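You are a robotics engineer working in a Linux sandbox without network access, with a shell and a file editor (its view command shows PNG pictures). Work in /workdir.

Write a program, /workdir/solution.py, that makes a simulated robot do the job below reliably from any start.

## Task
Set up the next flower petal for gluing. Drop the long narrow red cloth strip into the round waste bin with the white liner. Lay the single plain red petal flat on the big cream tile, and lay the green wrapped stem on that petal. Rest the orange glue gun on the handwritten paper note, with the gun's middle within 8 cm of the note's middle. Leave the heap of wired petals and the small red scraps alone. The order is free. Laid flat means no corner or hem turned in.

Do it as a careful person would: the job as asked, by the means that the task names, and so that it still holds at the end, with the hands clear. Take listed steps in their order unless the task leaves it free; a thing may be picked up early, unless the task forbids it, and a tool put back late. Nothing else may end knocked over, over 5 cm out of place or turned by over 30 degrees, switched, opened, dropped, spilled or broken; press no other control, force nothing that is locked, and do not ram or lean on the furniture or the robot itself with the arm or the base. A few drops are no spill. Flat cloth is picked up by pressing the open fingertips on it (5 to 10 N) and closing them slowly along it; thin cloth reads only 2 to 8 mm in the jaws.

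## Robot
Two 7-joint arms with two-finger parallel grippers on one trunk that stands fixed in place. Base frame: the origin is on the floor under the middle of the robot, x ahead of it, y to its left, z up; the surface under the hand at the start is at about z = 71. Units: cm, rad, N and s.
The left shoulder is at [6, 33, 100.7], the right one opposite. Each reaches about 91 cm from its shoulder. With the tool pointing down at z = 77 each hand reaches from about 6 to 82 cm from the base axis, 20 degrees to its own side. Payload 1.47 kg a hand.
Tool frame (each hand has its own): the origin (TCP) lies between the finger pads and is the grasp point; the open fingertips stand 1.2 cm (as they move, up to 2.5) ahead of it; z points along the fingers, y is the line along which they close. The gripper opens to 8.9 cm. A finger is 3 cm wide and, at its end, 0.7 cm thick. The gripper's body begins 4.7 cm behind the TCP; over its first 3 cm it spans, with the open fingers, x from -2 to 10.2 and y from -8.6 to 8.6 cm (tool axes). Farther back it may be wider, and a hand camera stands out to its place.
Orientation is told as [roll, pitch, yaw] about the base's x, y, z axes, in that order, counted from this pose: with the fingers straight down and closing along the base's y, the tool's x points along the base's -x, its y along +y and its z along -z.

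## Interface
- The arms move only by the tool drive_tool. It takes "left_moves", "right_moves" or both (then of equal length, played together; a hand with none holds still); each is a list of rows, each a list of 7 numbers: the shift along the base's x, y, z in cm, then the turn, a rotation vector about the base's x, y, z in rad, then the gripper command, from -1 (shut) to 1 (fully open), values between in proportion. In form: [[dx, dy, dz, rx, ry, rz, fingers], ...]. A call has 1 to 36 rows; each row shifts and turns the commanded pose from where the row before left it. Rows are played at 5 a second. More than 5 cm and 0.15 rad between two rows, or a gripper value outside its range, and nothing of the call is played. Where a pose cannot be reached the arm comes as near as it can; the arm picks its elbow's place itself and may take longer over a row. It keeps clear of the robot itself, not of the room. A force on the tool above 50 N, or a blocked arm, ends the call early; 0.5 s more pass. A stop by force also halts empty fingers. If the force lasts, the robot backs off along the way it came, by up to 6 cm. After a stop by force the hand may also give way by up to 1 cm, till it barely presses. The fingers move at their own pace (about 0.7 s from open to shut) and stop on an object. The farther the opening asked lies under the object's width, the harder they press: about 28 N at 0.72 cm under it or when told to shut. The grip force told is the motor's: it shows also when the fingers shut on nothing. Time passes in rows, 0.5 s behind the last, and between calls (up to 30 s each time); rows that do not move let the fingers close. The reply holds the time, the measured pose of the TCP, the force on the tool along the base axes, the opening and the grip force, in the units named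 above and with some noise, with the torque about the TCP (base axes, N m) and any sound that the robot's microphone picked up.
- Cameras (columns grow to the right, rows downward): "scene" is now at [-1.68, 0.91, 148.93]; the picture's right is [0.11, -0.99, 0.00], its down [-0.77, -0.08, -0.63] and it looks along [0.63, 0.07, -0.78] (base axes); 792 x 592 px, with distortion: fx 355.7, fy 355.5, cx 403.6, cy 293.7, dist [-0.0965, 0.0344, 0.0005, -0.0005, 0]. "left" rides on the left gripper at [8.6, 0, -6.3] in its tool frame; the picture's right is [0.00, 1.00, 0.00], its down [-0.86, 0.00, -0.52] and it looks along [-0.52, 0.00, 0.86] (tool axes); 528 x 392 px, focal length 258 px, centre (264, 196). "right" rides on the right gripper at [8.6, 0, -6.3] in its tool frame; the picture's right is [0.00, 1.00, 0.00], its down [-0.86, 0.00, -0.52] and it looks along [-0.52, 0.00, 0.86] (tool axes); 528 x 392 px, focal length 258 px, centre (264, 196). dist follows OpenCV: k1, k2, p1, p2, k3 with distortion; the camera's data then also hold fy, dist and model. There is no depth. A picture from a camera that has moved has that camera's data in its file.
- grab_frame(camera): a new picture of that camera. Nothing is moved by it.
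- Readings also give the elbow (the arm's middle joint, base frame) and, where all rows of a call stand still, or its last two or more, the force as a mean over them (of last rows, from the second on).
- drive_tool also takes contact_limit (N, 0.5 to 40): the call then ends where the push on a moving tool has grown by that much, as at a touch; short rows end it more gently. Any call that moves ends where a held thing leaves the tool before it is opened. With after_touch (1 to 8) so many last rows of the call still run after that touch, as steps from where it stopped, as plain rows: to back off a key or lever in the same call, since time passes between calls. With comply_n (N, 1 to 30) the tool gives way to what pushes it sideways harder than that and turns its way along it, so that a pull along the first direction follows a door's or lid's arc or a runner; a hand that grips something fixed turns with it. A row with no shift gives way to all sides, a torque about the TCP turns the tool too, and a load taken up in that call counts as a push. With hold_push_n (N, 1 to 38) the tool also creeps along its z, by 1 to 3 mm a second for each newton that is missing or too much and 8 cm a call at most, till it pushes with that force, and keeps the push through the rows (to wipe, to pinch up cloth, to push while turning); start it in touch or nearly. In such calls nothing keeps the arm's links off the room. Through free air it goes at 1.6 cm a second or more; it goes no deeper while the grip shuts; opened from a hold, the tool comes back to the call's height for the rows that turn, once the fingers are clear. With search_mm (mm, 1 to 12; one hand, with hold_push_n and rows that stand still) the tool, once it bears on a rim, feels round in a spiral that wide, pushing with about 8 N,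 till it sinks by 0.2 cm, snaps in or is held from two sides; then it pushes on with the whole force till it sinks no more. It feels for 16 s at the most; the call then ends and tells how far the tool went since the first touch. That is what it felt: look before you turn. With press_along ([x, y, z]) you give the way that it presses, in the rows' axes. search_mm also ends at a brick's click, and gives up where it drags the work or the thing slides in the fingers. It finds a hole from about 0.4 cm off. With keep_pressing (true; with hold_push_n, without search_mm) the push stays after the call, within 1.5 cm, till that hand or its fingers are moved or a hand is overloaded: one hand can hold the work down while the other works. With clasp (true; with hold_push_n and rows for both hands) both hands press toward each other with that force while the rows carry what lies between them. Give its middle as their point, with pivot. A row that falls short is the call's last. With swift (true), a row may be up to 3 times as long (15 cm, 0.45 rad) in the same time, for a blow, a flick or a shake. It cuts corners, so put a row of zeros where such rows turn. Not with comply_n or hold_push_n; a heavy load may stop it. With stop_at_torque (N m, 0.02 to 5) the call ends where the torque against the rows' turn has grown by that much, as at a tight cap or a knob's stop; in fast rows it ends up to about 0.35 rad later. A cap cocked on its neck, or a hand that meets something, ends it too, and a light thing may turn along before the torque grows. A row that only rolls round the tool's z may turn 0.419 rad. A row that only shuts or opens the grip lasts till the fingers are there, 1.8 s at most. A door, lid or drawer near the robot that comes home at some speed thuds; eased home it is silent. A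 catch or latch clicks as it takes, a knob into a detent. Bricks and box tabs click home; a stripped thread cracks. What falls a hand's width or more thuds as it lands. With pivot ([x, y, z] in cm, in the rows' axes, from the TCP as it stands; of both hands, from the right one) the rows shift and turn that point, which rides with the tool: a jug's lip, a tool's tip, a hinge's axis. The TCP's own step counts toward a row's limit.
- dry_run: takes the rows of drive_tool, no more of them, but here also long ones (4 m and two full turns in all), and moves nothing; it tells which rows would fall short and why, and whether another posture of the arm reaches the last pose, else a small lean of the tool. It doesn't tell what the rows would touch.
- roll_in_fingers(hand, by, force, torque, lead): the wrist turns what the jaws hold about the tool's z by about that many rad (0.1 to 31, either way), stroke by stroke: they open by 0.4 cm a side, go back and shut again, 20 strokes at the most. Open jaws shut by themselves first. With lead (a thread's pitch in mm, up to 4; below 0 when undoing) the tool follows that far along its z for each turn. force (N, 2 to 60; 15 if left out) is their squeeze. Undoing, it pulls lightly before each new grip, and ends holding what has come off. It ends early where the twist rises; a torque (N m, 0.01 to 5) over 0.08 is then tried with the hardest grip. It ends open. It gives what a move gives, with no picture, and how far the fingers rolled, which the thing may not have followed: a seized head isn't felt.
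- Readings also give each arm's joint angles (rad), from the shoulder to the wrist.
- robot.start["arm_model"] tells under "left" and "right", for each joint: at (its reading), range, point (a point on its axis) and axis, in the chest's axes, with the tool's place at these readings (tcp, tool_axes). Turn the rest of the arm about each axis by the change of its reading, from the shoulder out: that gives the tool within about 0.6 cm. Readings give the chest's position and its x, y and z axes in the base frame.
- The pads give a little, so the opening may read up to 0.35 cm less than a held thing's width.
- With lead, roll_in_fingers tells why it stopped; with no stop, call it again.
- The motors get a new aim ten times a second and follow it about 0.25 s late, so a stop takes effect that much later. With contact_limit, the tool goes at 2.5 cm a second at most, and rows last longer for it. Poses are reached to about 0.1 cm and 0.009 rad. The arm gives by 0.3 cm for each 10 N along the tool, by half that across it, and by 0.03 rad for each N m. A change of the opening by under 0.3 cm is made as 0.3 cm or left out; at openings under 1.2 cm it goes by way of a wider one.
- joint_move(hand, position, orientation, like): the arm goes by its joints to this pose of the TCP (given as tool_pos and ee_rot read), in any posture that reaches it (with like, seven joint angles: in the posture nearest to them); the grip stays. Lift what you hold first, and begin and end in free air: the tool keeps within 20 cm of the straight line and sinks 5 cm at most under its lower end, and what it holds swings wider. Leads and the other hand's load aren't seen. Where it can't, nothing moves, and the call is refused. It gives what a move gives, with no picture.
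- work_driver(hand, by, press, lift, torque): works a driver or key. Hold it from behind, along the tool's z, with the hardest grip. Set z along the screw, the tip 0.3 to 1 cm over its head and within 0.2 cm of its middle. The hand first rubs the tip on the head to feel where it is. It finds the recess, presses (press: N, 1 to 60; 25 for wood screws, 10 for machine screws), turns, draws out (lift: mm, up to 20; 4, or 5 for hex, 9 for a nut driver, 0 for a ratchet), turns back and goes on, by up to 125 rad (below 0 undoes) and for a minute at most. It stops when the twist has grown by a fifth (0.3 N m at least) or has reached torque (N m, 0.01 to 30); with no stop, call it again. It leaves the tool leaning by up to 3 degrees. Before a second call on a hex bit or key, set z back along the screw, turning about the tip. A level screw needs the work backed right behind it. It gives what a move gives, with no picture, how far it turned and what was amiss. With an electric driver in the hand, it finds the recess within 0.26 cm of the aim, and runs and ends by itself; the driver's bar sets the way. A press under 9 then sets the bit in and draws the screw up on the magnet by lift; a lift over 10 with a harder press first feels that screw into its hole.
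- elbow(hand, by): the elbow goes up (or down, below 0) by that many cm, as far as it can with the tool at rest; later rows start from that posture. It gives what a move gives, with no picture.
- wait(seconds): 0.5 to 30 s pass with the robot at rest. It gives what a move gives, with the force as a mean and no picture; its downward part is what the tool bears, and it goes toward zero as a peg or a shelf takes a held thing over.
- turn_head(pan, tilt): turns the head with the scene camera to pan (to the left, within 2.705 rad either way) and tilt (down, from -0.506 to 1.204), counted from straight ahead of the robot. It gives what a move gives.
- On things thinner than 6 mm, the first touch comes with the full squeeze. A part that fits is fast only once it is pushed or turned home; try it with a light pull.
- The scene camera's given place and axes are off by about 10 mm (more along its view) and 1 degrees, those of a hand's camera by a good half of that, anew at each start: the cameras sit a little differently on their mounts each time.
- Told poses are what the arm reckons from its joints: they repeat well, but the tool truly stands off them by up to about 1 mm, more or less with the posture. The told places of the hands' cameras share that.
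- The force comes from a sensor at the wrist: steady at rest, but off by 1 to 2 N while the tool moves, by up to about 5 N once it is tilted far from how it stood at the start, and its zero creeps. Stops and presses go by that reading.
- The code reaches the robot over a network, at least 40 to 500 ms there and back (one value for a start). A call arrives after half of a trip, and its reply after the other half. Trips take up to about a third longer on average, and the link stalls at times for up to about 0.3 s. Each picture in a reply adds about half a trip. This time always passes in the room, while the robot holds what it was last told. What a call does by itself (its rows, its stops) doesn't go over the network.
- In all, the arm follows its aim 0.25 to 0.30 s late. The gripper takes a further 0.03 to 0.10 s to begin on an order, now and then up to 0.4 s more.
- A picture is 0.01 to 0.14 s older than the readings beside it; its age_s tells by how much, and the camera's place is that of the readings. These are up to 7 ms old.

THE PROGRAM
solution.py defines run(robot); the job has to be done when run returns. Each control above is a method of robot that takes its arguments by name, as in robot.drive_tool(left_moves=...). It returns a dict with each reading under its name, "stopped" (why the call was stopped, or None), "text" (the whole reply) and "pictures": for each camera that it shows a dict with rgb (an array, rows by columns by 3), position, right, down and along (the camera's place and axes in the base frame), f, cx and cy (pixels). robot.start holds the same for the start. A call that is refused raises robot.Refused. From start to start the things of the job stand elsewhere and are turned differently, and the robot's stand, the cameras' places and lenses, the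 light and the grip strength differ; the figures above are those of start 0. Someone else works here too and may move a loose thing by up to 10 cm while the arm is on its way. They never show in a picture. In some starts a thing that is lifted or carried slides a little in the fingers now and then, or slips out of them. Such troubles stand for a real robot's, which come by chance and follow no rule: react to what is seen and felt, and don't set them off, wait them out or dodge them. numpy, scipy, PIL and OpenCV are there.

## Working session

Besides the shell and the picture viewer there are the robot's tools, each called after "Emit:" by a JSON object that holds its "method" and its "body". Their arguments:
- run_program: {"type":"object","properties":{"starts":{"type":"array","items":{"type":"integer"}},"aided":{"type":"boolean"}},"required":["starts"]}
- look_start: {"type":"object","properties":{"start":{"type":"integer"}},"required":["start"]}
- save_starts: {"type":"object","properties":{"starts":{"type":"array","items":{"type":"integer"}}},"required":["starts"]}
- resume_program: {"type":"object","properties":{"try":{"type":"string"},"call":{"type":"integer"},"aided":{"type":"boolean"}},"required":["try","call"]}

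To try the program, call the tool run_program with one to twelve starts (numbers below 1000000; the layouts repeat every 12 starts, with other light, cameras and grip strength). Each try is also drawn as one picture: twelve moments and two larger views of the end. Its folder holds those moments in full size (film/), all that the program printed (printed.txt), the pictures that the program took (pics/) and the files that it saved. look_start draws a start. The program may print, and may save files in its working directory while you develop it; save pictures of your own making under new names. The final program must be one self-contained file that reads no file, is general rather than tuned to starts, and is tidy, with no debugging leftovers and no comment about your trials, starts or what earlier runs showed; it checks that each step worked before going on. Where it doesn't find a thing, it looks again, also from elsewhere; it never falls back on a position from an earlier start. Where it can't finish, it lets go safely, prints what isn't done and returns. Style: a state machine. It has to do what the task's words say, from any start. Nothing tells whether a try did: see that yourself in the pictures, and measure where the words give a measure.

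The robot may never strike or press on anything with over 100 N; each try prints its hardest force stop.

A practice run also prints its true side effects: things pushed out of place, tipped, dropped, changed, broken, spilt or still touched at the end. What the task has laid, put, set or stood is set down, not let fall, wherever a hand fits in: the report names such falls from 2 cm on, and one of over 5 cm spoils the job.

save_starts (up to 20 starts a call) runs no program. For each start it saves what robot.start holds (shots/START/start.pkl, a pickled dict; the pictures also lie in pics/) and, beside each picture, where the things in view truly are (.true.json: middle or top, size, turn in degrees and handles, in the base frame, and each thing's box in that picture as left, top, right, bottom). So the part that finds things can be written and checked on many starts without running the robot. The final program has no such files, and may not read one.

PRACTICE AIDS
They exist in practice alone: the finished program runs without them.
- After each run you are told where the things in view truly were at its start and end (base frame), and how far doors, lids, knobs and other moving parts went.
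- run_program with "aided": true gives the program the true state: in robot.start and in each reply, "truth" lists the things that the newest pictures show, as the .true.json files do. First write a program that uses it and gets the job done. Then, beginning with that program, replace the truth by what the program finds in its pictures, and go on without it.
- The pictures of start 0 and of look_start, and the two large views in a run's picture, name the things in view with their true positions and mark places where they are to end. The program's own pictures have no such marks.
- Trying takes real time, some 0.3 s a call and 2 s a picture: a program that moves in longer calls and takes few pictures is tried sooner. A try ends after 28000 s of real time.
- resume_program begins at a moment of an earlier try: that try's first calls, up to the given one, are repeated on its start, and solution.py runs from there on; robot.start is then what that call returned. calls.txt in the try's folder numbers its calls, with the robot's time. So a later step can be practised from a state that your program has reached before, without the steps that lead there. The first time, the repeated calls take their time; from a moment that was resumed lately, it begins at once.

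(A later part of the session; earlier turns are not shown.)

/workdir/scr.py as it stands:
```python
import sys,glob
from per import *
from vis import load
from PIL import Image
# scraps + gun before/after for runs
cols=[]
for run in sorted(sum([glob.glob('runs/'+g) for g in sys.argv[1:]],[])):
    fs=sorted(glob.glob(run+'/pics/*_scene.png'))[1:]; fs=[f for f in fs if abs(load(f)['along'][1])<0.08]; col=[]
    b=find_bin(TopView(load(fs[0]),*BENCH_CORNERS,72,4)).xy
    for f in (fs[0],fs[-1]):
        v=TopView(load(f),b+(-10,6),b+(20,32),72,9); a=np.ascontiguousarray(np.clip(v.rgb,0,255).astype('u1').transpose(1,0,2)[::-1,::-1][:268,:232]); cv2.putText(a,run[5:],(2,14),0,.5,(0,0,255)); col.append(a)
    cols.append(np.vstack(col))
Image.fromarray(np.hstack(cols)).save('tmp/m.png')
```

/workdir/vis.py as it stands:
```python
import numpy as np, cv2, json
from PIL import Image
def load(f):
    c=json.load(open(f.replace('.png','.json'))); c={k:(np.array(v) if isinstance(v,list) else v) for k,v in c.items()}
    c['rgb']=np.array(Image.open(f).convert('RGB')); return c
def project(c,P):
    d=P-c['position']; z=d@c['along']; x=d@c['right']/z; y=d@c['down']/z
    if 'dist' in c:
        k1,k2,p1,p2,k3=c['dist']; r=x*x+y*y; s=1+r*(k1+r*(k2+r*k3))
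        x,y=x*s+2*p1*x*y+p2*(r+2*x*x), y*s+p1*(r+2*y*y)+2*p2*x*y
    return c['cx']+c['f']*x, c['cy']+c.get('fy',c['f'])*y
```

Emit:
{"method": "run_program", "body": {"starts": [409503,524607,322347], "aided": false}}

```text
start 409503: the program ran to its end; ended at 285 s after 120 calls; force stops 0; side effects: none; picture: runs/046_start409503/film.png
truly, at the start (base frame, cm): cloth strip middle [69.1, 8.3, 72.9], its own corners [[77.2, 11.2, 72.9], [60.6, 6.8, 72.8], [61.0, 5.4, 72.7], [77.6, 9.7, 72.8]], 100% lying open; waste bin middle [61.2, -34.2, 61.8], turned -90.0 degrees; plain petal middle [30.9, 25.0, 71.2], its own corners [[24.2, 29.7, 71.0], [21.7, 22.0, 71.0], [35.8, 18.3, 71.0], [38.0, 29.8, 71.0]], 100% lying open; work tile top [73.8, 17.0, 72.7], turned -90.0 degrees; wrapped flower stem middle [24.0, -12.1, 72.0], turned 64.0 degrees; hot glue gun middle [41.2, -6.8, 72.3], turned -109.0 degrees; handwritten note middle [31.0, -35.0, 71.0], its own corners [[22.5, -25.5, 71.0], [24.4, -44.5, 71.0], [39.7, -45.6, 71.0], [37.7, -24.5, 71.0]], 100% lying open; glue gun switch middle [43.7, -3.1, 73.7], turned to 12.0 degrees (shut -12.0, open 12.0); glue gun trigger middle [40.5, -5.2, 72.4], turned to -0.0 degrees (shut 0.0, open 22.0); cloth offcut middle [62.2, -14.2, 72.1], its own corners [[61.1, -15.8, 72.0], [63.4, -14.2, 72.1], [63.3, -12.7, 72.0], [61.0, -14.3, 72.0]], 100% lying open; glue gun cord middle [65.5, -11.1, 73.9]; cloth offcut middle [62.5, -12.1, 72.1], its own corners [[61.0, -12.9, 72.0], [63.8, -12.5, 72.1], [63.9, -11.2, 72.0], [61.1, -11.7, 72.0]], 100% lying open; glue stick in the gun middle [41.6, 7.9, 72.4], slid to 0.0 (shut 0.0, open 9.0); cloth offcut middle [64.3, -15.1, 72.1], its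 own corners [[63.1, -15.3, 72.1], [65.6, -16.5, 72.2], [65.5, -14.9, 72.2], [63.0, -13.7, 72.0]], 100% lying open; cloth offcut middle [62.9, -20.9, 72.1], its own corners [[61.1, -21.6, 72.0], [64.6, -21.2, 72.0], [64.7, -20.1, 72.0], [61.2, -20.5, 72.0]], 100% lying open; cloth offcut middle [64.3, -17.4, 72.1], its own corners [[63.7, -18.3, 72.0], [65.9, -17.5, 72.1], [65.0, -16.5, 72.1], [62.8, -17.3, 72.0]], 100% lying open
truly, at the end (base frame, cm): cloth strip middle [61.9, -33.1, 52.6], its own corners [[66.9, -38.4, 51.8], [54.5, -32.2, 51.8], [54.5, -32.4, 53.3], [66.9, -38.4, 53.3]], 46% lying open; waste bin middle [61.2, -34.2, 61.8], turned -90.0 degrees; plain petal middle [68.3, 19.4, 72.9], its own corners [[62.3, 24.9, 72.7], [58.8, 17.7, 72.7], [72.3, 12.1, 73.3], [76.0, 23.2, 73.0]], 100% lying open; work tile top [73.8, 17.0, 72.7], turned -90.0 degrees; wrapped flower stem middle [67.7, 18.6, 73.8], turned 172.0 degrees; hot glue gun middle [34.5, -32.8, 72.3], turned -64.0 degrees; handwritten note middle [31.0, -35.0, 71.0], its own corners [[22.5, -25.5, 71.0], [24.5, -44.5, 71.0], [39.7, -45.6, 71.0], [37.7, -24.5, 71.0]], 100% lying open; glue gun switch middle [33.7, -28.4, 73.7], turned to 12.0 degrees (shut -12.0, open 12.0); glue gun trigger middle [32.8, -32.2, 72.4], turned to -0.0 degrees (shut 0.0, open 22.0); stem wire middle [58.9, 40.9, 72.1], turned -7.0 degrees; stem wire middle [59.0, 40.6, 72.1], turned -7.0 degrees; stem wire middle [59.2, 41.2, 72.1], turned -7.0 degrees; stem wire middle [60.0, 39.1, 72.1], turned -5.0 degrees; stem wire middle [60.0, 40.3, 72.1], turned -7.0 degrees; stem wire middle [60.0, 40.0, 72.1], turned -6.0 degrees; stem wire middle [60.3, 38.8, 72.1], turned -5.0 degrees
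truly, parts that move: glue gun switch turns from -12 (shut) to 12 (open) degrees: 12 at the start, 12 to 12 on the way, 12 at the end; glue gun trigger turns from 0 (shut) to 22 (open) degrees: -0 at the start, -0 to -0 on the way, -0 at the end; glue stick in the gun slides from 0 (shut) to 90 (open) mm: 0 at the start, 0 to 0 on the way, 0 at the end
Done: drop the strip into the bin
Done: lay the petal flat on the tile
Done: lay the stem on the petal
Done: rest the glue gun on the note

start 524607: the program ran to its end; ended at 277 s after 120 calls; force stops 0; side effects: none; picture: runs/046_start524607/film.png
truly, at the start (base frame, cm): cloth strip middle [69.1, 8.3, 72.9], its own corners [[77.2, 11.2, 72.9], [60.6, 6.8, 72.8], [61.0, 5.4, 72.7], [77.6, 9.7, 72.8]], 100% lying open; waste bin middle [61.2, -34.2, 61.8], turned -90.0 degrees; plain petal middle [30.9, 25.0, 71.2], its own corners [[24.2, 29.7, 71.0], [21.7, 22.0, 71.0], [35.8, 18.3, 71.0], [38.0, 29.8, 71.0]], 100% lying open; work tile top [73.8, 17.0, 72.7], turned -90.0 degrees; wrapped flower stem middle [24.0, -12.1, 72.0], turned 64.0 degrees; hot glue gun middle [41.2, -6.8, 72.3], turned -109.0 degrees; handwritten note middle [31.0, -35.0, 71.0], its own corners [[22.5, -25.5, 71.0], [24.4, -44.5, 71.0], [39.7, -45.6, 71.0], [37.7, -24.5, 71.0]], 100% lying open; glue gun switch middle [43.7, -3.1, 73.7], turned to 12.0 degrees (shut -12.0, open 12.0); glue gun trigger middle [40.5, -5.2, 72.4], turned to -0.0 degrees (shut 0.0, open 22.0); cloth offcut middle [62.2, -14.2, 72.1], its own corners [[61.1, -15.8, 72.0], [63.4, -14.2, 72.1], [63.3, -12.7, 72.0], [61.0, -14.3, 72.0]], 100% lying open; cloth offcut middle [62.5, -12.1, 72.1], its own corners [[61.0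, -12.9, 72.0], [63.8, -12.5, 72.1], [63.9, -11.2, 72.0], [61.1, -11.7, 72.0]], 100% lying open; glue gun cord middle [65.5, -11.1, 73.9]; cloth offcut middle [64.3, -15.1, 72.1], its own corners [[63.1, -15.3, 72.1], [65.6, -16.5, 72.2], [65.5, -14.9, 72.2], [63.0, -13.7, 72.0]], 100% lying open; cloth offcut middle [62.9, -20.9, 72.1], its own corners [[61.1, -21.6, 72.0], [64.6, -21.2, 72.0], [64.7, -20.1, 72.0], [61.2, -20.5, 72.0]], 100% lying open; cloth offcut middle [64.3, -17.4, 72.1], its own corners [[63.7, -18.3, 72.0], [65.9, -17.5, 72.1], [65.0, -16.5, 72.1], [62.8, -17.3, 72.0]], 100% lying open; glue stick in the gun middle [41.6, 7.9, 72.4], slid to 0.0 (shut 0.0, open 9.0)
truly, at the end (base frame, cm): cloth strip middle [59.9, -34.2, 52.9], its own corners [[67.5, -31.2, 52.1], [54.6, -37.2, 56.8], [53.8, -35.9, 56.7], [66.8, -29.9, 52.2]], 97% lying open; waste bin middle [61.2, -34.2, 61.8], turned -90.0 degrees; plain petal middle [68.8, 22.4, 72.9], its own corners [[63.3, 28.5, 72.7], [59.2, 21.5, 72.7], [72.2, 14.9, 73.4], [76.8, 25.6, 73.1]], 100% lying open; work tile top [73.8, 17.0, 72.7], turned -90.0 degrees; wrapped flower stem middle [69.5, 24.1, 73.8], turned 167.0 degrees; hot glue gun middle [34.6, -32.5, 72.3], turned -64.0 degrees; handwritten note middle [31.0, -35.0, 71.0], its own corners [[22.5, -25.5, 71.0], [24.5, -44.5, 71.0], [39.7, -45.6, 71.0], [37.7, -24.5, 71.0]], 100% lying open; glue gun switch middle [33.7, -28.1, 73.7], turned to 12.0 degrees (shut -12.0, open 12.0); glue gun trigger middle [32.9, -31.9, 72.4], turned to -0.0 degrees (shut 0.0, open 22.0); stem wire middle [58.9, 40.9, 72.1], turned -7.0 degrees; stem wire middle [59.0, 40.6, 72.1], turned -7.0 degrees; stem wire middle [59.2, 41.2, 72.1], turned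 -7.0 degrees; stem wire middle [60.0, 39.1, 72.1], turned -5.0 degrees; stem wire middle [60.0, 40.3, 72.1], turned -7.0 degrees; stem wire middle [60.0, 40.0, 72.1], turned -6.0 degrees; stem wire middle [60.3, 38.8, 72.1], turned -5.0 degrees
truly, parts that move: glue gun switch turns from -12 (shut) to 12 (open) degrees: 12 at the start, 12 to 12 on the way, 12 at the end; glue gun trigger turns from 0 (shut) to 22 (open) degrees: -0 at the start, -0 to -0 on the way, -0 at the end; glue stick in the gun slides from 0 (shut) to 90 (open) mm: 0 at the start, 0 to 0 on the way, 0 at the end
Done: drop the strip into the bin
Done: lay the petal flat on the tile
Done: lay the stem on the petal
Done: rest the glue gun on the note

start 322347: the program ran to its end; ended at 282 s after 120 calls; force stops 0; side effects: none; picture: runs/046_start322347/film.png
truly, at the start (base frame, cm): cloth strip middle [69.1, 8.2, 72.9], its own corners [[77.2, 11.2, 72.9], [60.6, 6.8, 72.8], [61.0, 5.4, 72.7], [77.6, 9.7, 72.8]], 100% lying open; waste bin middle [61.2, -34.2, 61.8], turned -90.0 degrees; plain petal middle [30.9, 25.0, 71.2], its own corners [[24.2, 29.7, 71.0], [21.7, 22.0, 71.0], [35.8, 18.3, 71.0], [38.0, 29.8, 71.0]], 100% lying open; work tile top [73.8, 17.0, 72.7], turned -90.0 degrees; wrapped flower stem middle [24.0, -12.1, 72.0], turned 64.0 degrees; hot glue gun middle [41.2, -6.8, 72.3], turned -109.0 degrees; handwritten note middle [31.0, -35.0, 71.0], its own corners [[22.4, -25.5, 71.0], [24.4, -44.5, 71.0], [39.7, -45.6, 71.0], [37.7, -24.5, 71.0]], 100% lying open; glue gun switch middle [43.7, -3.1, 73.7], turned to 12.0 degrees (shut -12.0, open 12.0); glue gun trigger middle [40.5, -5.2, 72.4], turned to -0.0 degrees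 (shut 0.0, open 22.0); cloth offcut middle [62.2, -14.2, 72.1], its own corners [[61.1, -15.8, 72.0], [63.4, -14.2, 72.1], [63.3, -12.7, 72.0], [61.0, -14.3, 72.0]], 100% lying open; cloth offcut middle [62.5, -12.1, 72.1], its own corners [[61.0, -12.9, 72.0], [63.8, -12.5, 72.1], [63.9, -11.2, 72.0], [61.1, -11.7, 72.0]], 100% lying open; glue gun cord middle [65.5, -11.1, 73.9]; cloth offcut middle [64.3, -15.1, 72.1], its own corners [[63.1, -15.4, 72.1], [65.6, -16.5, 72.2], [65.5, -14.9, 72.2], [63.0, -13.7, 72.0]], 100% lying open; glue stick in the gun middle [41.6, 7.9, 72.4], slid to 0.0 (shut 0.0, open 9.0); cloth offcut middle [62.9, -20.9, 72.1], its own corners [[61.1, -21.7, 72.0], [64.6, -21.2, 72.0], [64.7, -20.1, 72.0], [61.2, -20.5, 72.0]], 100% lying open; cloth offcut middle [64.3, -17.4, 72.1], its own corners [[63.6, -18.3, 72.0], [65.9, -17.5, 72.1], [65.0, -16.5, 72.1], [62.8, -17.4, 72.0]], 100% lying open
truly, at the end (base frame, cm): cloth strip middle [61.8, -35.2, 53.6], its own corners [[64.5, -27.9, 52.4], [59.7, -40.4, 58.5], [58.4, -39.7, 58.1], [63.0, -27.6, 52.3]], 88% lying open; waste bin middle [61.2, -34.2, 61.8], turned -90.0 degrees; plain petal middle [67.5, 21.8, 73.0], its own corners [[61.7, 27.6, 72.7], [58.0, 20.4, 72.7], [71.3, 14.4, 73.4], [75.4, 25.4, 73.0]], 100% lying open; work tile top [73.8, 17.0, 72.7], turned -90.0 degrees; wrapped flower stem middle [67.4, 21.1, 73.8], turned 169.0 degrees; hot glue gun middle [34.8, -32.5, 72.3], turned -64.0 degrees; handwritten note middle [31.0, -35.0, 71.0], its own corners [[22.4, -25.5, 71.0], [24.4, -44.5, 71.0], [39.7, -45.6, 71.0], [37.7, -24.5, 71.0]], 100% lying open; glue gun switch middle [33.9, -28.1, 73.7], turned to 12.0 degrees (shut -12.0, open 12.0); glue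 gun trigger middle [33.1, -31.9, 72.4], turned to -0.0 degrees (shut 0.0, open 22.0); stem wire middle [58.9, 40.9, 72.1], turned -7.0 degrees; stem wire middle [59.0, 40.6, 72.1], turned -7.0 degrees; stem wire middle [59.2, 41.2, 72.1], turned -7.0 degrees; stem wire middle [60.0, 39.1, 72.1], turned -5.0 degrees; stem wire middle [60.0, 40.3, 72.1], turned -7.0 degrees; stem wire middle [60.0, 40.0, 72.1], turned -6.0 degrees; stem wire middle [60.3, 38.8, 72.1], turned -5.0 degrees
truly, parts that move: glue gun switch turns from -12 (shut) to 12 (open) degrees: 12 at the start, 12 to 12 on the way, 12 at the end; glue gun trigger turns from 0 (shut) to 22 (open) degrees: -0 at the start, -0 to -0 on the way, -0 at the end; glue stick in the gun slides from 0 (shut) to 90 (open) mm: 0 at the start, 0 to 0 on the way, 0 at the end
Done: drop the strip into the bin
Done: lay the petal flat on the tile
Done: lay the stem on the petal
Done: rest the glue gun on the note
```

```bash
cd /workdir; python3 scr.py '046_start*'
```

```text
(no output)
```

View /workdir/tmp/m.png

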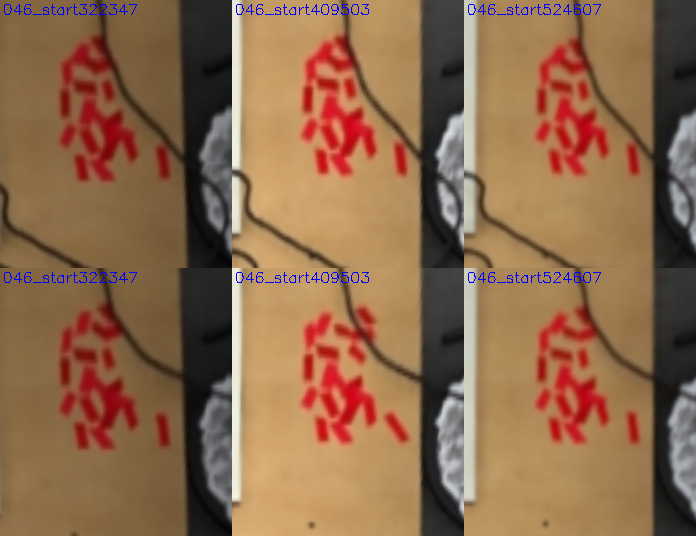

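Emit:
{"method": "run_program", "body": {"starts": [390252,315757,192974,471783,761056,889493,973542,386047,240812,886341,799414,15827], "aided": false}}

```text
start 390252: the program ran to its end; ended at 265 s after 120 calls; force stops 0; side effects: none; picture: runs/047_start390252/film.png
truly, at the start (base frame, cm): cloth strip middle [69.1, 18.2, 72.9], its own corners [[77.2, 21.2, 72.9], [60.6, 16.8, 72.8], [61.0, 15.4, 72.7], [77.6, 19.7, 72.8]], 100% lying open; waste bin middle [61.2, -24.2, 61.8], turned -90.0 degrees; plain petal middle [30.9, 35.0, 71.2], its own corners [[24.2, 39.7, 71.0], [21.7, 32.0, 71.0], [35.8, 28.3, 71.0], [38.0, 39.8, 71.0]], 100% lying open; work tile top [73.8, 27.0, 72.7], turned -90.0 degrees; wrapped flower stem middle [35.2, 15.1, 72.0], turned 149.0 degrees; hot glue gun middle [36.1, -5.3, 72.3], turned -66.0 degrees; handwritten note middle [31.0, -25.0, 71.0], its own corners [[22.5, -15.5, 71.0], [24.4, -34.5, 71.0], [39.7, -35.6, 71.0], [37.7, -14.5, 71.0]], 100% lying open; glue gun switch middle [35.5, -0.9, 73.7], turned to 12.0 degrees (shut -12.0, open 12.0); glue gun trigger middle [34.5, -4.6, 72.3], turned to -0.0 degrees (shut 0.0, open 22.0); glue stick in the gun middle [26.5, 5.7, 72.3], slid to 0.0 (shut 0.0, open 9.0); cloth offcut middle [62.2, -4.2, 72.1], its own corners [[61.1, -5.8, 72.0], [63.4, -4.2, 72.1], [63.3, -2.7, 72.0], [61.0, -4.3, 72.0]], 100% lying open; cloth offcut middle [62.5, -2.1, 72.1], its own corners [[61.0, -2.9, 72.0], [63.8, -2.5, 72.1], [63.9, -1.2, 72.0], [61.1, -1.7, 72.0]], 100% lying open; glue gun cord middle [62.0, 5.4, 72.8]; cloth offcut middle [62.9, -10.9, 72.1], its own corners [[61.1, -11.7, 72.0], [64.6, -11.2, 72.0], [64.7, -10.1, 72.0],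 [61.2, -10.5, 72.0]], 100% lying open; cloth offcut middle [64.3, -5.1, 72.1], its own corners [[63.1, -5.4, 72.1], [65.6, -6.5, 72.2], [65.5, -4.9, 72.2], [63.0, -3.7, 72.0]], 100% lying open; cloth offcut middle [64.3, -7.4, 72.1], its own corners [[63.6, -8.3, 72.0], [65.9, -7.5, 72.1], [65.0, -6.5, 72.1], [62.8, -7.4, 72.0]], 100% lying open
truly, at the end (base frame, cm): cloth strip middle [60.8, -24.8, 52.6], its own corners [[67.7, -26.8, 53.3], [57.3, -18.6, 53.4], [57.2, -18.5, 51.9], [67.7, -26.8, 51.8]], 45% lying open; waste bin middle [61.2, -24.2, 61.8], turned -90.0 degrees; plain petal middle [69.0, 31.4, 73.0], its own corners [[62.1, 35.7, 72.7], [60.0, 27.9, 72.7], [74.3, 25.0, 73.7], [75.8, 36.6, 73.0]], 100% lying open; work tile top [73.8, 27.0, 72.7], turned -90.0 degrees; wrapped flower stem middle [68.7, 30.4, 73.8], turned -178.0 degrees; hot glue gun middle [34.4, -22.9, 72.3], turned -63.0 degrees; handwritten note middle [31.0, -25.0, 71.0], its own corners [[22.4, -15.5, 71.0], [24.5, -34.6, 71.0], [39.8, -35.5, 71.0], [37.7, -14.5, 71.0]], 100% lying open; glue gun trigger middle [32.8, -22.3, 72.4], turned to -0.0 degrees (shut 0.0, open 22.0); glue gun switch middle [33.6, -18.5, 73.7], turned to 12.0 degrees (shut -12.0, open 12.0); stem wire middle [60.3, 48.2, 72.1], turned -4.0 degrees; stem wire middle [60.0, 49.1, 72.1], turned -5.0 degrees; stem wire middle [60.3, 48.8, 72.1], turned -5.0 degrees; stem wire middle [59.0, 50.6, 72.1], turned -7.0 degrees; stem wire middle [58.9, 50.9, 72.1], turned -7.0 degrees; stem wire middle [61.1, 47.9, 72.1], turned -4.0 degrees; stem wire middle [60.0, 50.0, 72.1], turned -6.0 degrees
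truly, parts that move: glue gun switch turns from -12 (shut) to 12 (open) degrees: 12 at the start, 12 to 12 on the way, 12 at the end; glue gun trigger turns from 0 (shut) to 22 (open) degrees: -0 at the start, -0 to -0 on the way, -0 at the end; glue stick in the gun slides from 0 (shut) to 90 (open) mm: 0 at the start, 0 to 0 on the way, 0 at the end
Done: drop the strip into the bin
Done: lay the petal flat on the tile
Done: lay the stem on the petal
Done: rest the glue gun on the note

start 315757: the program ran to its end; ended at 310 s after 120 calls; force stops 0; side effects: none; picture: runs/047_start315757/film.png
truly, at the start (base frame, cm): cloth strip middle [69.1, 13.2, 72.9], its own corners [[77.2, 16.2, 72.9], [60.6, 11.8, 72.8], [61.0, 10.4, 72.7], [77.6, 14.7, 72.8]], 100% lying open; waste bin middle [61.2, -29.2, 61.8], turned -90.0 degrees; plain petal middle [30.9, 30.0, 71.2], its own corners [[24.2, 34.7, 71.0], [21.7, 27.0, 71.0], [35.8, 23.3, 71.0], [38.0, 34.8, 71.0]], 100% lying open; work tile top [73.8, 22.0, 72.7], turned -90.0 degrees; wrapped flower stem middle [27.6, 11.8, 72.0], turned -63.0 degrees; hot glue gun middle [33.3, -18.0, 72.3], turned 149.0 degrees; handwritten note middle [31.2, -30.4, 71.0], its own corners [[22.2, -21.3, 71.0], [25.0, -40.2, 71.0], [40.3, -40.6, 71.0], [37.4, -19.6, 71.0]], 100% lying open; glue gun cord middle [54.0, -9.4, 73.1]; glue gun switch middle [36.4, -21.2, 73.7], turned to 12.0 degrees (shut -12.0, open 12.0); glue stick in the gun middle [47.6, -21.4, 72.5], slid to -0.0 (shut 0.0, open 9.0); glue gun trigger middle [35.1, -17.6, 72.4], turned to -0.0 degrees (shut 0.0, open 22.0); cloth offcut middle [62.2, -9.2, 72.1], its own corners [[61.1, -10.8, 72.0], [63.4, -9.2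, 72.1], [63.3, -7.7, 72.0], [61.0, -9.3, 72.0]], 100% lying open; cloth offcut middle [62.5, -7.1, 72.1], its own corners [[61.0, -7.9, 72.0], [63.8, -7.5, 72.1], [63.9, -6.2, 72.0], [61.1, -6.7, 72.0]], 100% lying open; cloth offcut middle [62.9, -15.9, 72.1], its own corners [[61.1, -16.7, 72.0], [64.6, -16.2, 72.0], [64.7, -15.1, 72.0], [61.2, -15.5, 72.0]], 100% lying open; cloth offcut middle [64.3, -12.4, 72.1], its own corners [[63.6, -13.3, 72.0], [65.9, -12.5, 72.1], [65.0, -11.5, 72.1], [62.8, -12.4, 72.0]], 100% lying open; cloth offcut middle [64.3, -10.1, 72.1], its own corners [[63.1, -10.4, 72.1], [65.6, -11.5, 72.2], [65.5, -9.9, 72.2], [63.0, -8.7, 72.0]], 100% lying open
truly, at the end (base frame, cm): cloth strip middle [58.9, -31.3, 53.6], its own corners [[66.2, -34.1, 52.3], [53.6, -29.9, 58.8], [53.8, -28.4, 58.5], [66.6, -32.7, 52.3]], 90% lying open; waste bin middle [61.2, -29.2, 61.8], turned -90.0 degrees; plain petal middle [68.3, 29.3, 72.9], its own corners [[61.7, 34.0, 72.7], [59.1, 26.4, 72.7], [73.2, 22.6, 73.4], [75.5, 34.0, 73.1]], 100% lying open; work tile top [73.8, 22.0, 72.7], turned -90.0 degrees; wrapped flower stem middle [68.0, 30.8, 73.8], turned -2.0 degrees; hot glue gun middle [29.1, -28.2, 72.3], turned 145.0 degrees; handwritten note middle [31.1, -30.4, 71.0], its own corners [[22.2, -21.2, 71.0], [25.0, -40.2, 71.0], [40.3, -40.5, 71.0], [37.3, -19.6, 71.0]], 100% lying open; glue stick in the gun middle [43.1, -32.6, 72.4], slid to 0.0 (shut 0.0, open 9.0); glue gun switch middle [31.9, -31.6, 73.7], turned to 12.0 degrees (shut -12.0, open 12.0); glue gun trigger middle [30.9, -28.0, 72.4], turned to -0.0 degrees (shut 0.0, open 22.0); stem wire middle [59.0, 45.6, 72.1], turned -7.0 degrees; stem wire middle [58.9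, 45.9, 72.1], turned -7.0 degrees; stem wire middle [60.0, 44.1, 72.1], turned -5.0 degrees; stem wire middle [60.3, 43.2, 72.1], turned -4.0 degrees; stem wire middle [59.2, 46.2, 72.1], turned -7.0 degrees; stem wire middle [60.3, 43.8, 72.1], turned -5.0 degrees
truly, parts that move: glue gun switch turns from -12 (shut) to 12 (open) degrees: 12 at the start, 12 to 12 on the way, 12 at the end; glue stick in the gun slides from 0 (shut) to 90 (open) mm: -0 at the start, -0 to -0 on the way, 0 at the end; glue gun trigger turns from 0 (shut) to 22 (open) degrees: -0 at the start, -0 to -0 on the way, -0 at the end
Done: drop the strip into the bin
Done: lay the petal flat on the tile
Done: lay the stem on the petal
Done: rest the glue gun on the note

start 192974: the program ran to its end; ended at 329 s after 124 calls; force stops 0; side effects: none; picture: runs/047_start192974/film.png
truly, at the start (base frame, cm): cloth strip middle [74.1, 18.2, 72.9], its own corners [[82.2, 21.2, 72.9], [65.6, 16.8, 72.8], [66.0, 15.4, 72.7], [82.6, 19.7, 72.8]], 100% lying open; waste bin middle [66.2, -24.2, 61.8], turned -90.0 degrees; plain petal middle [35.9, 35.0, 71.2], its own corners [[29.2, 39.7, 71.0], [26.7, 32.0, 71.0], [40.8, 28.3, 71.0], [43.0, 39.8, 71.0]], 100% lying open; work tile top [78.8, 27.0, 72.7], turned -90.0 degrees; wrapped flower stem middle [35.0, 19.0, 72.0], turned 0.0 degrees; hot glue gun middle [45.5, 4.6, 72.3], turned 71.0 degrees; handwritten note middle [36.0, -25.0, 71.0], its own corners [[27.5, -15.5, 71.0], [29.5, -34.5, 71.0], [44.7, -35.6, 71.0], [42.7, -14.5, 71.0]], 100% lying open; glue stick in the gun middle [45.0, -10.1, 72.3], slid to 0.0 (shut 0.0, open 9.0); glue gun switch middle [43.0, 0.9, 73.7], turned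 to 12.0 degrees (shut -12.0, open 12.0); stem wire middle [65.3, 48.2, 72.1], turned -4.0 degrees; stem wire middle [66.1, 47.9, 72.1], turned -4.0 degrees; stem wire middle [65.3, 48.8, 72.1], turned -5.0 degrees; stem wire middle [65.0, 49.1, 72.1], turned -5.0 degrees; stem wire middle [66.1, 48.5, 72.1], turned -4.0 degrees; stem wire middle [65.6, 49.4, 72.1], turned -6.0 degrees; glue gun trigger middle [46.2, 3.0, 72.3], turned to -0.0 degrees (shut 0.0, open 22.0)
truly, at the end (base frame, cm): cloth strip middle [65.0, -24.5, 53.1], its own corners [[73.2, -24.1, 52.3], [58.9, -25.7, 57.3], [58.8, -24.2, 57.3], [72.9, -22.7, 52.3]], 98% lying open; waste bin middle [66.2, -24.2, 61.8], turned -90.0 degrees; plain petal middle [72.9, 32.8, 72.9], its own corners [[65.0, 31.2, 72.7], [68.8, 24.1, 72.7], [81.2, 31.8, 73.5], [74.4, 41.2, 72.9]], 100% lying open; work tile top [78.8, 27.0, 72.7], turned -90.0 degrees; wrapped flower stem middle [71.5, 33.8, 73.8], turned 47.0 degrees; hot glue gun middle [36.1, -20.6, 72.3], turned 104.0 degrees; handwritten note middle [35.7, -24.0, 71.0], its own corners [[27.1, -14.5, 71.0], [29.2, -33.5, 71.0], [44.4, -34.5, 71.0], [42.4, -13.5, 71.0]], 100% lying open; glue stick in the gun middle [43.7, -33.1, 72.4], slid to 0.0 (shut 0.0, open 9.0); glue gun switch middle [36.0, -25.0, 73.7], turned to 12.0 degrees (shut -12.0, open 12.0); glue gun trigger middle [37.6, -21.6, 72.4], turned to -0.0 degrees (shut 0.0, open 22.0); stem wire middle [64.0, 50.6, 72.1], turned -7.0 degrees; stem wire middle [65.3, 48.2, 72.1], turned -4.0 degrees; stem wire middle [63.9, 50.9, 72.1], turned -7.0 degrees; stem wire middle [65.0, 49.1, 72.1], turned -5.0 degrees; stem wire middle [65.3, 48.8, 72.1], turned -5.0 degrees; stem wire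 middle [64.2, 51.2, 72.1], turned -7.0 degrees
truly, parts that move: glue stick in the gun slides from 0 (shut) to 90 (open) mm: 0 at the start, 0 to 0 on the way, 0 at the end; glue gun switch turns from -12 (shut) to 12 (open) degrees: 12 at the start, 12 to 12 on the way, 12 at the end; glue gun trigger turns from 0 (shut) to 22 (open) degrees: -0 at the start, -0 to -0 on the way, -0 at the end
Done: drop the strip into the bin
Done: lay the petal flat on the tile
Done: lay the stem on the petal
Done: rest the glue gun on the note

start 471783: the program ran to its end; ended at 288 s after 120 calls; force stops 0; side effects: none; picture: runs/047_start471783/film.png
truly, at the start (base frame, cm): cloth strip middle [69.1, 8.3, 72.9], its own corners [[77.2, 11.2, 72.9], [60.6, 6.8, 72.8], [61.0, 5.4, 72.7], [77.6, 9.7, 72.8]], 100% lying open; waste bin middle [61.2, -34.2, 61.8], turned -90.0 degrees; plain petal middle [30.9, 25.0, 71.2], its own corners [[24.2, 29.7, 71.0], [21.7, 22.0, 71.0], [35.8, 18.3, 71.0], [38.0, 29.8, 71.0]], 100% lying open; work tile top [73.8, 17.0, 72.7], turned -90.0 degrees; wrapped flower stem middle [24.0, -12.1, 72.0], turned 64.0 degrees; hot glue gun middle [41.2, -6.8, 72.3], turned -109.0 degrees; handwritten note middle [31.0, -35.0, 71.0], its own corners [[22.5, -25.5, 71.0], [24.4, -44.5, 71.0], [39.7, -45.6, 71.0], [37.7, -24.5, 71.0]], 100% lying open; glue stick in the gun middle [41.6, 7.9, 72.4], slid to 0.0 (shut 0.0, open 9.0); glue gun switch middle [43.7, -3.1, 73.7], turned to 12.0 degrees (shut -12.0, open 12.0); glue gun trigger middle [40.5, -5.2, 72.4], turned to -0.0 degrees (shut 0.0, open 22.0); stem wire middle [60.3, 38.2, 72.1], turned -4.0 degrees; stem wire middle [61.1, 37.9, 72.1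], turned -4.0 degrees; stem wire middle [60.3, 38.8, 72.1], turned -5.0 degrees; stem wire middle [60.0, 39.1, 72.1], turned -5.0 degrees; stem wire middle [61.1, 38.5, 72.1], turned -4.0 degrees; cloth offcut middle [62.2, -14.2, 72.1], its own corners [[61.1, -15.8, 72.0], [63.4, -14.2, 72.1], [63.3, -12.7, 72.0], [61.0, -14.3, 72.0]], 100% lying open
truly, at the end (base frame, cm): cloth strip middle [61.9, -32.6, 52.6], its own corners [[67.4, -37.4, 51.8], [54.4, -32.3, 51.8], [54.5, -32.7, 53.2], [67.4, -37.4, 53.3]], 49% lying open; waste bin middle [61.2, -34.2, 61.8], turned -90.0 degrees; plain petal middle [68.8, 22.1, 72.8], its own corners [[63.0, 27.8, 72.7], [59.3, 20.7, 72.7], [72.7, 14.7, 72.8], [76.6, 25.7, 73.1]], 100% lying open; work tile top [73.8, 17.0, 72.7], turned -90.0 degrees; wrapped flower stem middle [68.2, 20.8, 73.8], turned 170.0 degrees; hot glue gun middle [34.4, -33.2, 72.3], turned -66.0 degrees; handwritten note middle [31.0, -35.0, 71.0], its own corners [[22.5, -25.5, 71.0], [24.5, -44.5, 71.0], [39.7, -45.6, 71.0], [37.7, -24.5, 71.0]], 100% lying open; glue gun switch middle [33.6, -28.8, 73.7], turned to 12.0 degrees (shut -12.0, open 12.0); glue gun trigger middle [32.7, -32.5, 72.4], turned to -0.0 degrees (shut 0.0, open 22.0); stem wire middle [58.9, 40.9, 72.1], turned -7.0 degrees; stem wire middle [59.0, 40.6, 72.1], turned -7.0 degrees; stem wire middle [59.2, 41.2, 72.1], turned -7.0 degrees; stem wire middle [60.0, 39.1, 72.1], turned -5.0 degrees; stem wire middle [60.0, 40.3, 72.1], turned -7.0 degrees; stem wire middle [60.0, 40.0, 72.1], turned -6.0 degrees; stem wire middle [60.3, 38.8, 72.1], turned -5.0 degrees
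truly, parts that move: glue stick in the gun slides from 0 (shut) to 90 (open) mm: 0 at the start, 0 to 0 on the way, 0 at the end; glue gun switch turns from -12 (shut) to 12 (open) degrees: 12 at the start, 12 to 12 on the way, 12 at the end; glue gun trigger turns from 0 (shut) to 22 (open) degrees: -0 at the start, -0 to -0 on the way, -0 at the end
Done: drop the strip into the bin
Done: lay the petal flat on the tile
Done: lay the stem on the petal
Done: rest the glue gun on the note

start 761056: the program ran to its end; ended at 274 s after 121 calls; force stops 0; side effects: none; picture: runs/047_start761056/film.png
truly, at the start (base frame, cm): cloth strip middle [74.1, 8.2, 72.9], its own corners [[82.2, 11.2, 72.9], [65.6, 6.8, 72.8], [66.0, 5.4, 72.7], [82.6, 9.7, 72.8]], 100% lying open; waste bin middle [66.2, -34.2, 61.8], turned -90.0 degrees; plain petal middle [35.9, 25.0, 71.2], its own corners [[29.2, 29.7, 71.0], [26.7, 22.0, 71.0], [40.8, 18.3, 71.0], [43.0, 29.8, 71.0]], 100% lying open; work tile top [78.8, 17.0, 72.7], turned -90.0 degrees; wrapped flower stem middle [29.0, 5.9, 72.0], turned -129.0 degrees; hot glue gun middle [34.2, -20.3, 72.3], turned 130.0 degrees; handwritten note middle [36.0, -35.0, 71.0], its own corners [[27.4, -25.5, 71.0], [29.5, -44.6, 71.0], [44.8, -45.6, 71.0], [42.7, -24.5, 71.0]], 100% lying open; glue gun cord middle [58.1, -12.6, 73.8]; glue stick in the gun middle [46.6, -28.2, 72.4], slid to 0.0 (shut 0.0, open 9.0); cloth offcut middle [67.9, -20.9, 72.1], its own corners [[66.1, -21.7, 72.0], [69.6, -21.2, 72.0], [69.7, -20.1, 72.0], [66.2, -20.5, 72.0]], 100% lying open; cloth offcut middle [69.3, -17.4, 72.1], its own corners [[68.6, -18.3, 72.0], [70.9, -17.5, 72.1], [70.0, -16.5, 72.1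], [67.8, -17.4, 72.0]], 100% lying open; cloth offcut middle [67.2, -14.2, 72.1], its own corners [[66.1, -15.8, 72.0], [68.4, -14.2, 72.1], [68.3, -12.7, 72.0], [66.0, -14.3, 72.0]], 100% lying open; stem wire middle [65.3, 38.2, 72.1], turned -4.0 degrees; stem wire middle [66.1, 37.9, 72.1], turned -4.0 degrees; stem wire middle [65.3, 38.8, 72.1], turned -5.0 degrees; cloth offcut middle [69.3, -15.1, 72.1], its own corners [[68.1, -15.4, 72.1], [70.6, -16.5, 72.2], [70.5, -14.9, 72.2], [68.0, -13.7, 72.0]], 100% lying open
truly, at the end (base frame, cm): cloth strip middle [66.5, -34.0, 54.4], its own corners [[72.8, -36.4, 51.9], [60.6, -30.1, 51.8], [59.9, -31.4, 51.8], [72.2, -37.8, 51.8]], 92% lying open; waste bin middle [66.2, -34.2, 61.8], turned -90.0 degrees; plain petal middle [71.3, 24.4, 72.9], its own corners [[64.4, 20.0, 72.7], [70.5, 14.7, 72.7], [79.4, 26.3, 73.3], [69.7, 32.8, 73.2]], 100% lying open; work tile top [78.8, 17.0, 72.7], turned -90.0 degrees; wrapped flower stem middle [72.0, 23.8, 73.8], turned 67.0 degrees; hot glue gun middle [35.6, -30.6, 72.3], turned 140.0 degrees; handwritten note middle [36.0, -35.0, 71.0], its own corners [[27.5, -25.5, 71.0], [29.5, -44.5, 71.0], [44.7, -45.6, 71.0], [42.7, -24.5, 71.0]], 100% lying open; glue gun switch middle [38.2, -34.3, 73.7], turned to 12.0 degrees (shut -12.0, open 12.0); glue stick in the gun middle [49.2, -36.2, 72.4], slid to 0.0 (shut 0.0, open 9.0); glue gun trigger middle [37.4, -30.5, 72.4], turned to -0.0 degrees (shut 0.0, open 22.0); stem wire middle [63.9, 40.9, 72.1], turned -7.0 degrees; stem wire middle [64.0, 40.6, 72.1], turned -7.0 degrees; stem wire middle [64.2, 41.2, 72.1], turned -7.0 degrees; stem wire middle [65.0, 39.1, 72.1], turned -5.0 degrees; stem wire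 middle [65.0, 40.3, 72.1], turned -7.0 degrees; stem wire middle [65.0, 40.0, 72.1], turned -6.0 degrees
truly, parts that move: glue stick in the gun slides from 0 (shut) to 90 (open) mm: 0 at the start, 0 to 0 on the way, 0 at the end; glue gun switch turns from -12 (shut) to 12 (open) degrees: 12 at the start, 12 to 12 on the way, 12 at the end; glue gun trigger turns from 0 (shut) to 22 (open) degrees: -0 at the start, -0 to -0 on the way, -0 at the end
Done: drop the strip into the bin
Done: lay the petal flat on the tile
Done: lay the stem on the petal
Done: rest the glue gun on the note

start 889493: the program ran to its end; ended at 302 s after 120 calls; force stops 0; side effects: none; picture: runs/047_start889493/film.png
truly, at the start (base frame, cm): cloth strip middle [74.1, 8.3, 72.9], its own corners [[82.2, 11.2, 72.9], [65.6, 6.8, 72.8], [66.0, 5.4, 72.7], [82.6, 9.7, 72.8]], 100% lying open; waste bin middle [66.2, -34.2, 61.8], turned -90.0 degrees; plain petal middle [35.9, 25.0, 71.2], its own corners [[29.2, 29.7, 71.0], [26.7, 22.0, 71.0], [40.8, 18.3, 71.0], [43.0, 29.8, 71.0]], 100% lying open; work tile top [78.8, 17.0, 72.7], turned -90.0 degrees; wrapped flower stem middle [46.8, 27.2, 72.0], turned -86.0 degrees; hot glue gun middle [28.7, -18.8, 72.3], turned -77.0 degrees; handwritten note middle [36.0, -35.0, 71.0], its own corners [[27.5, -25.5, 71.0], [29.4, -44.5, 71.0], [44.7, -45.6, 71.0], [42.7, -24.5, 71.0]], 100% lying open; glue gun switch middle [28.9, -14.4, 73.7], turned to 12.0 degrees (shut -12.0, open 12.0); glue gun trigger middle [27.2, -17.8, 72.3], turned to -0.0 degrees (shut 0.0, open 22.0); glue gun cord middle [61.3, -3.1, 72.8]; cloth offcut middle [67.2, -14.2, 72.1], its own corners [[66.1, -15.8,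 72.0], [68.4, -14.2, 72.1], [68.3, -12.7, 72.0], [66.0, -14.3, 72.0]], 100% lying open; cloth offcut middle [67.5, -12.1, 72.1], its own corners [[66.0, -12.9, 72.0], [68.8, -12.5, 72.1], [68.9, -11.2, 72.0], [66.1, -11.7, 72.0]], 100% lying open; glue stick in the gun middle [21.2, -6.2, 72.3], slid to 0.0 (shut 0.0, open 9.0); cloth offcut middle [69.3, -15.1, 72.1], its own corners [[68.1, -15.3, 72.1], [70.6, -16.5, 72.2], [70.5, -14.9, 72.2], [68.0, -13.7, 72.0]], 100% lying open; cloth offcut middle [67.9, -20.9, 72.1], its own corners [[66.1, -21.6, 72.0], [69.6, -21.2, 72.0], [69.7, -20.1, 72.0], [66.2, -20.5, 72.0]], 100% lying open; cloth offcut middle [69.3, -17.4, 72.1], its own corners [[68.7, -18.3, 72.0], [70.9, -17.5, 72.1], [70.0, -16.5, 72.1], [67.8, -17.3, 72.0]], 100% lying open
truly, at the end (base frame, cm): cloth strip middle [66.3, -34.3, 54.4], its own corners [[73.0, -36.1, 51.9], [60.0, -31.1, 51.8], [59.5, -32.5, 51.8], [72.3, -37.5, 51.8]], 95% lying open; waste bin middle [66.2, -34.2, 61.8], turned -90.0 degrees; plain petal middle [74.5, 22.5, 72.9], its own corners [[67.4, 18.7, 72.7], [73.1, 13.0, 72.7], [82.7, 24.0, 73.4], [73.5, 31.1, 72.8]], 100% lying open; work tile top [78.8, 17.0, 72.7], turned -90.0 degrees; wrapped flower stem middle [72.5, 23.2, 73.8], turned 65.0 degrees; hot glue gun middle [38.1, -31.0, 72.3], turned -50.0 degrees; handwritten note middle [36.0, -35.0, 71.0], its own corners [[27.5, -25.5, 71.0], [29.5, -44.5, 71.0], [44.7, -45.6, 71.0], [42.7, -24.5, 71.0]], 100% lying open; glue gun switch middle [36.2, -26.9, 73.7], turned to 12.0 degrees (shut -12.0, open 12.0); glue gun trigger middle [36.3, -30.8, 72.4], turned to -0.0 degrees (shut 0.0, open 22.0); glue stick in the gun middle [25.7, -23.2, 72.4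], slid to 0.0 (shut 0.0, open 9.0); stem wire middle [63.9, 40.9, 72.1], turned -7.0 degrees; stem wire middle [64.0, 40.6, 72.1], turned -7.0 degrees; stem wire middle [64.2, 41.2, 72.1], turned -7.0 degrees; stem wire middle [65.0, 39.1, 72.1], turned -5.0 degrees; stem wire middle [65.0, 40.3, 72.1], turned -7.0 degrees; stem wire middle [65.0, 40.0, 72.1], turned -6.0 degrees
truly, parts that move: glue gun switch turns from -12 (shut) to 12 (open) degrees: 12 at the start, 12 to 12 on the way, 12 at the end; glue gun trigger turns from 0 (shut) to 22 (open) degrees: -0 at the start, -0 to -0 on the way, -0 at the end; glue stick in the gun slides from 0 (shut) to 90 (open) mm: 0 at the start, 0 to 0 on the way, 0 at the end
Done: drop the strip into the bin
Done: lay the petal flat on the tile
Done: lay the stem on the petal
Done: rest the glue gun on the note

start 973542: the program ran to its end; ended at 282 s after 120 calls; force stops 0; side effects: none; picture: runs/047_start973542/film.png
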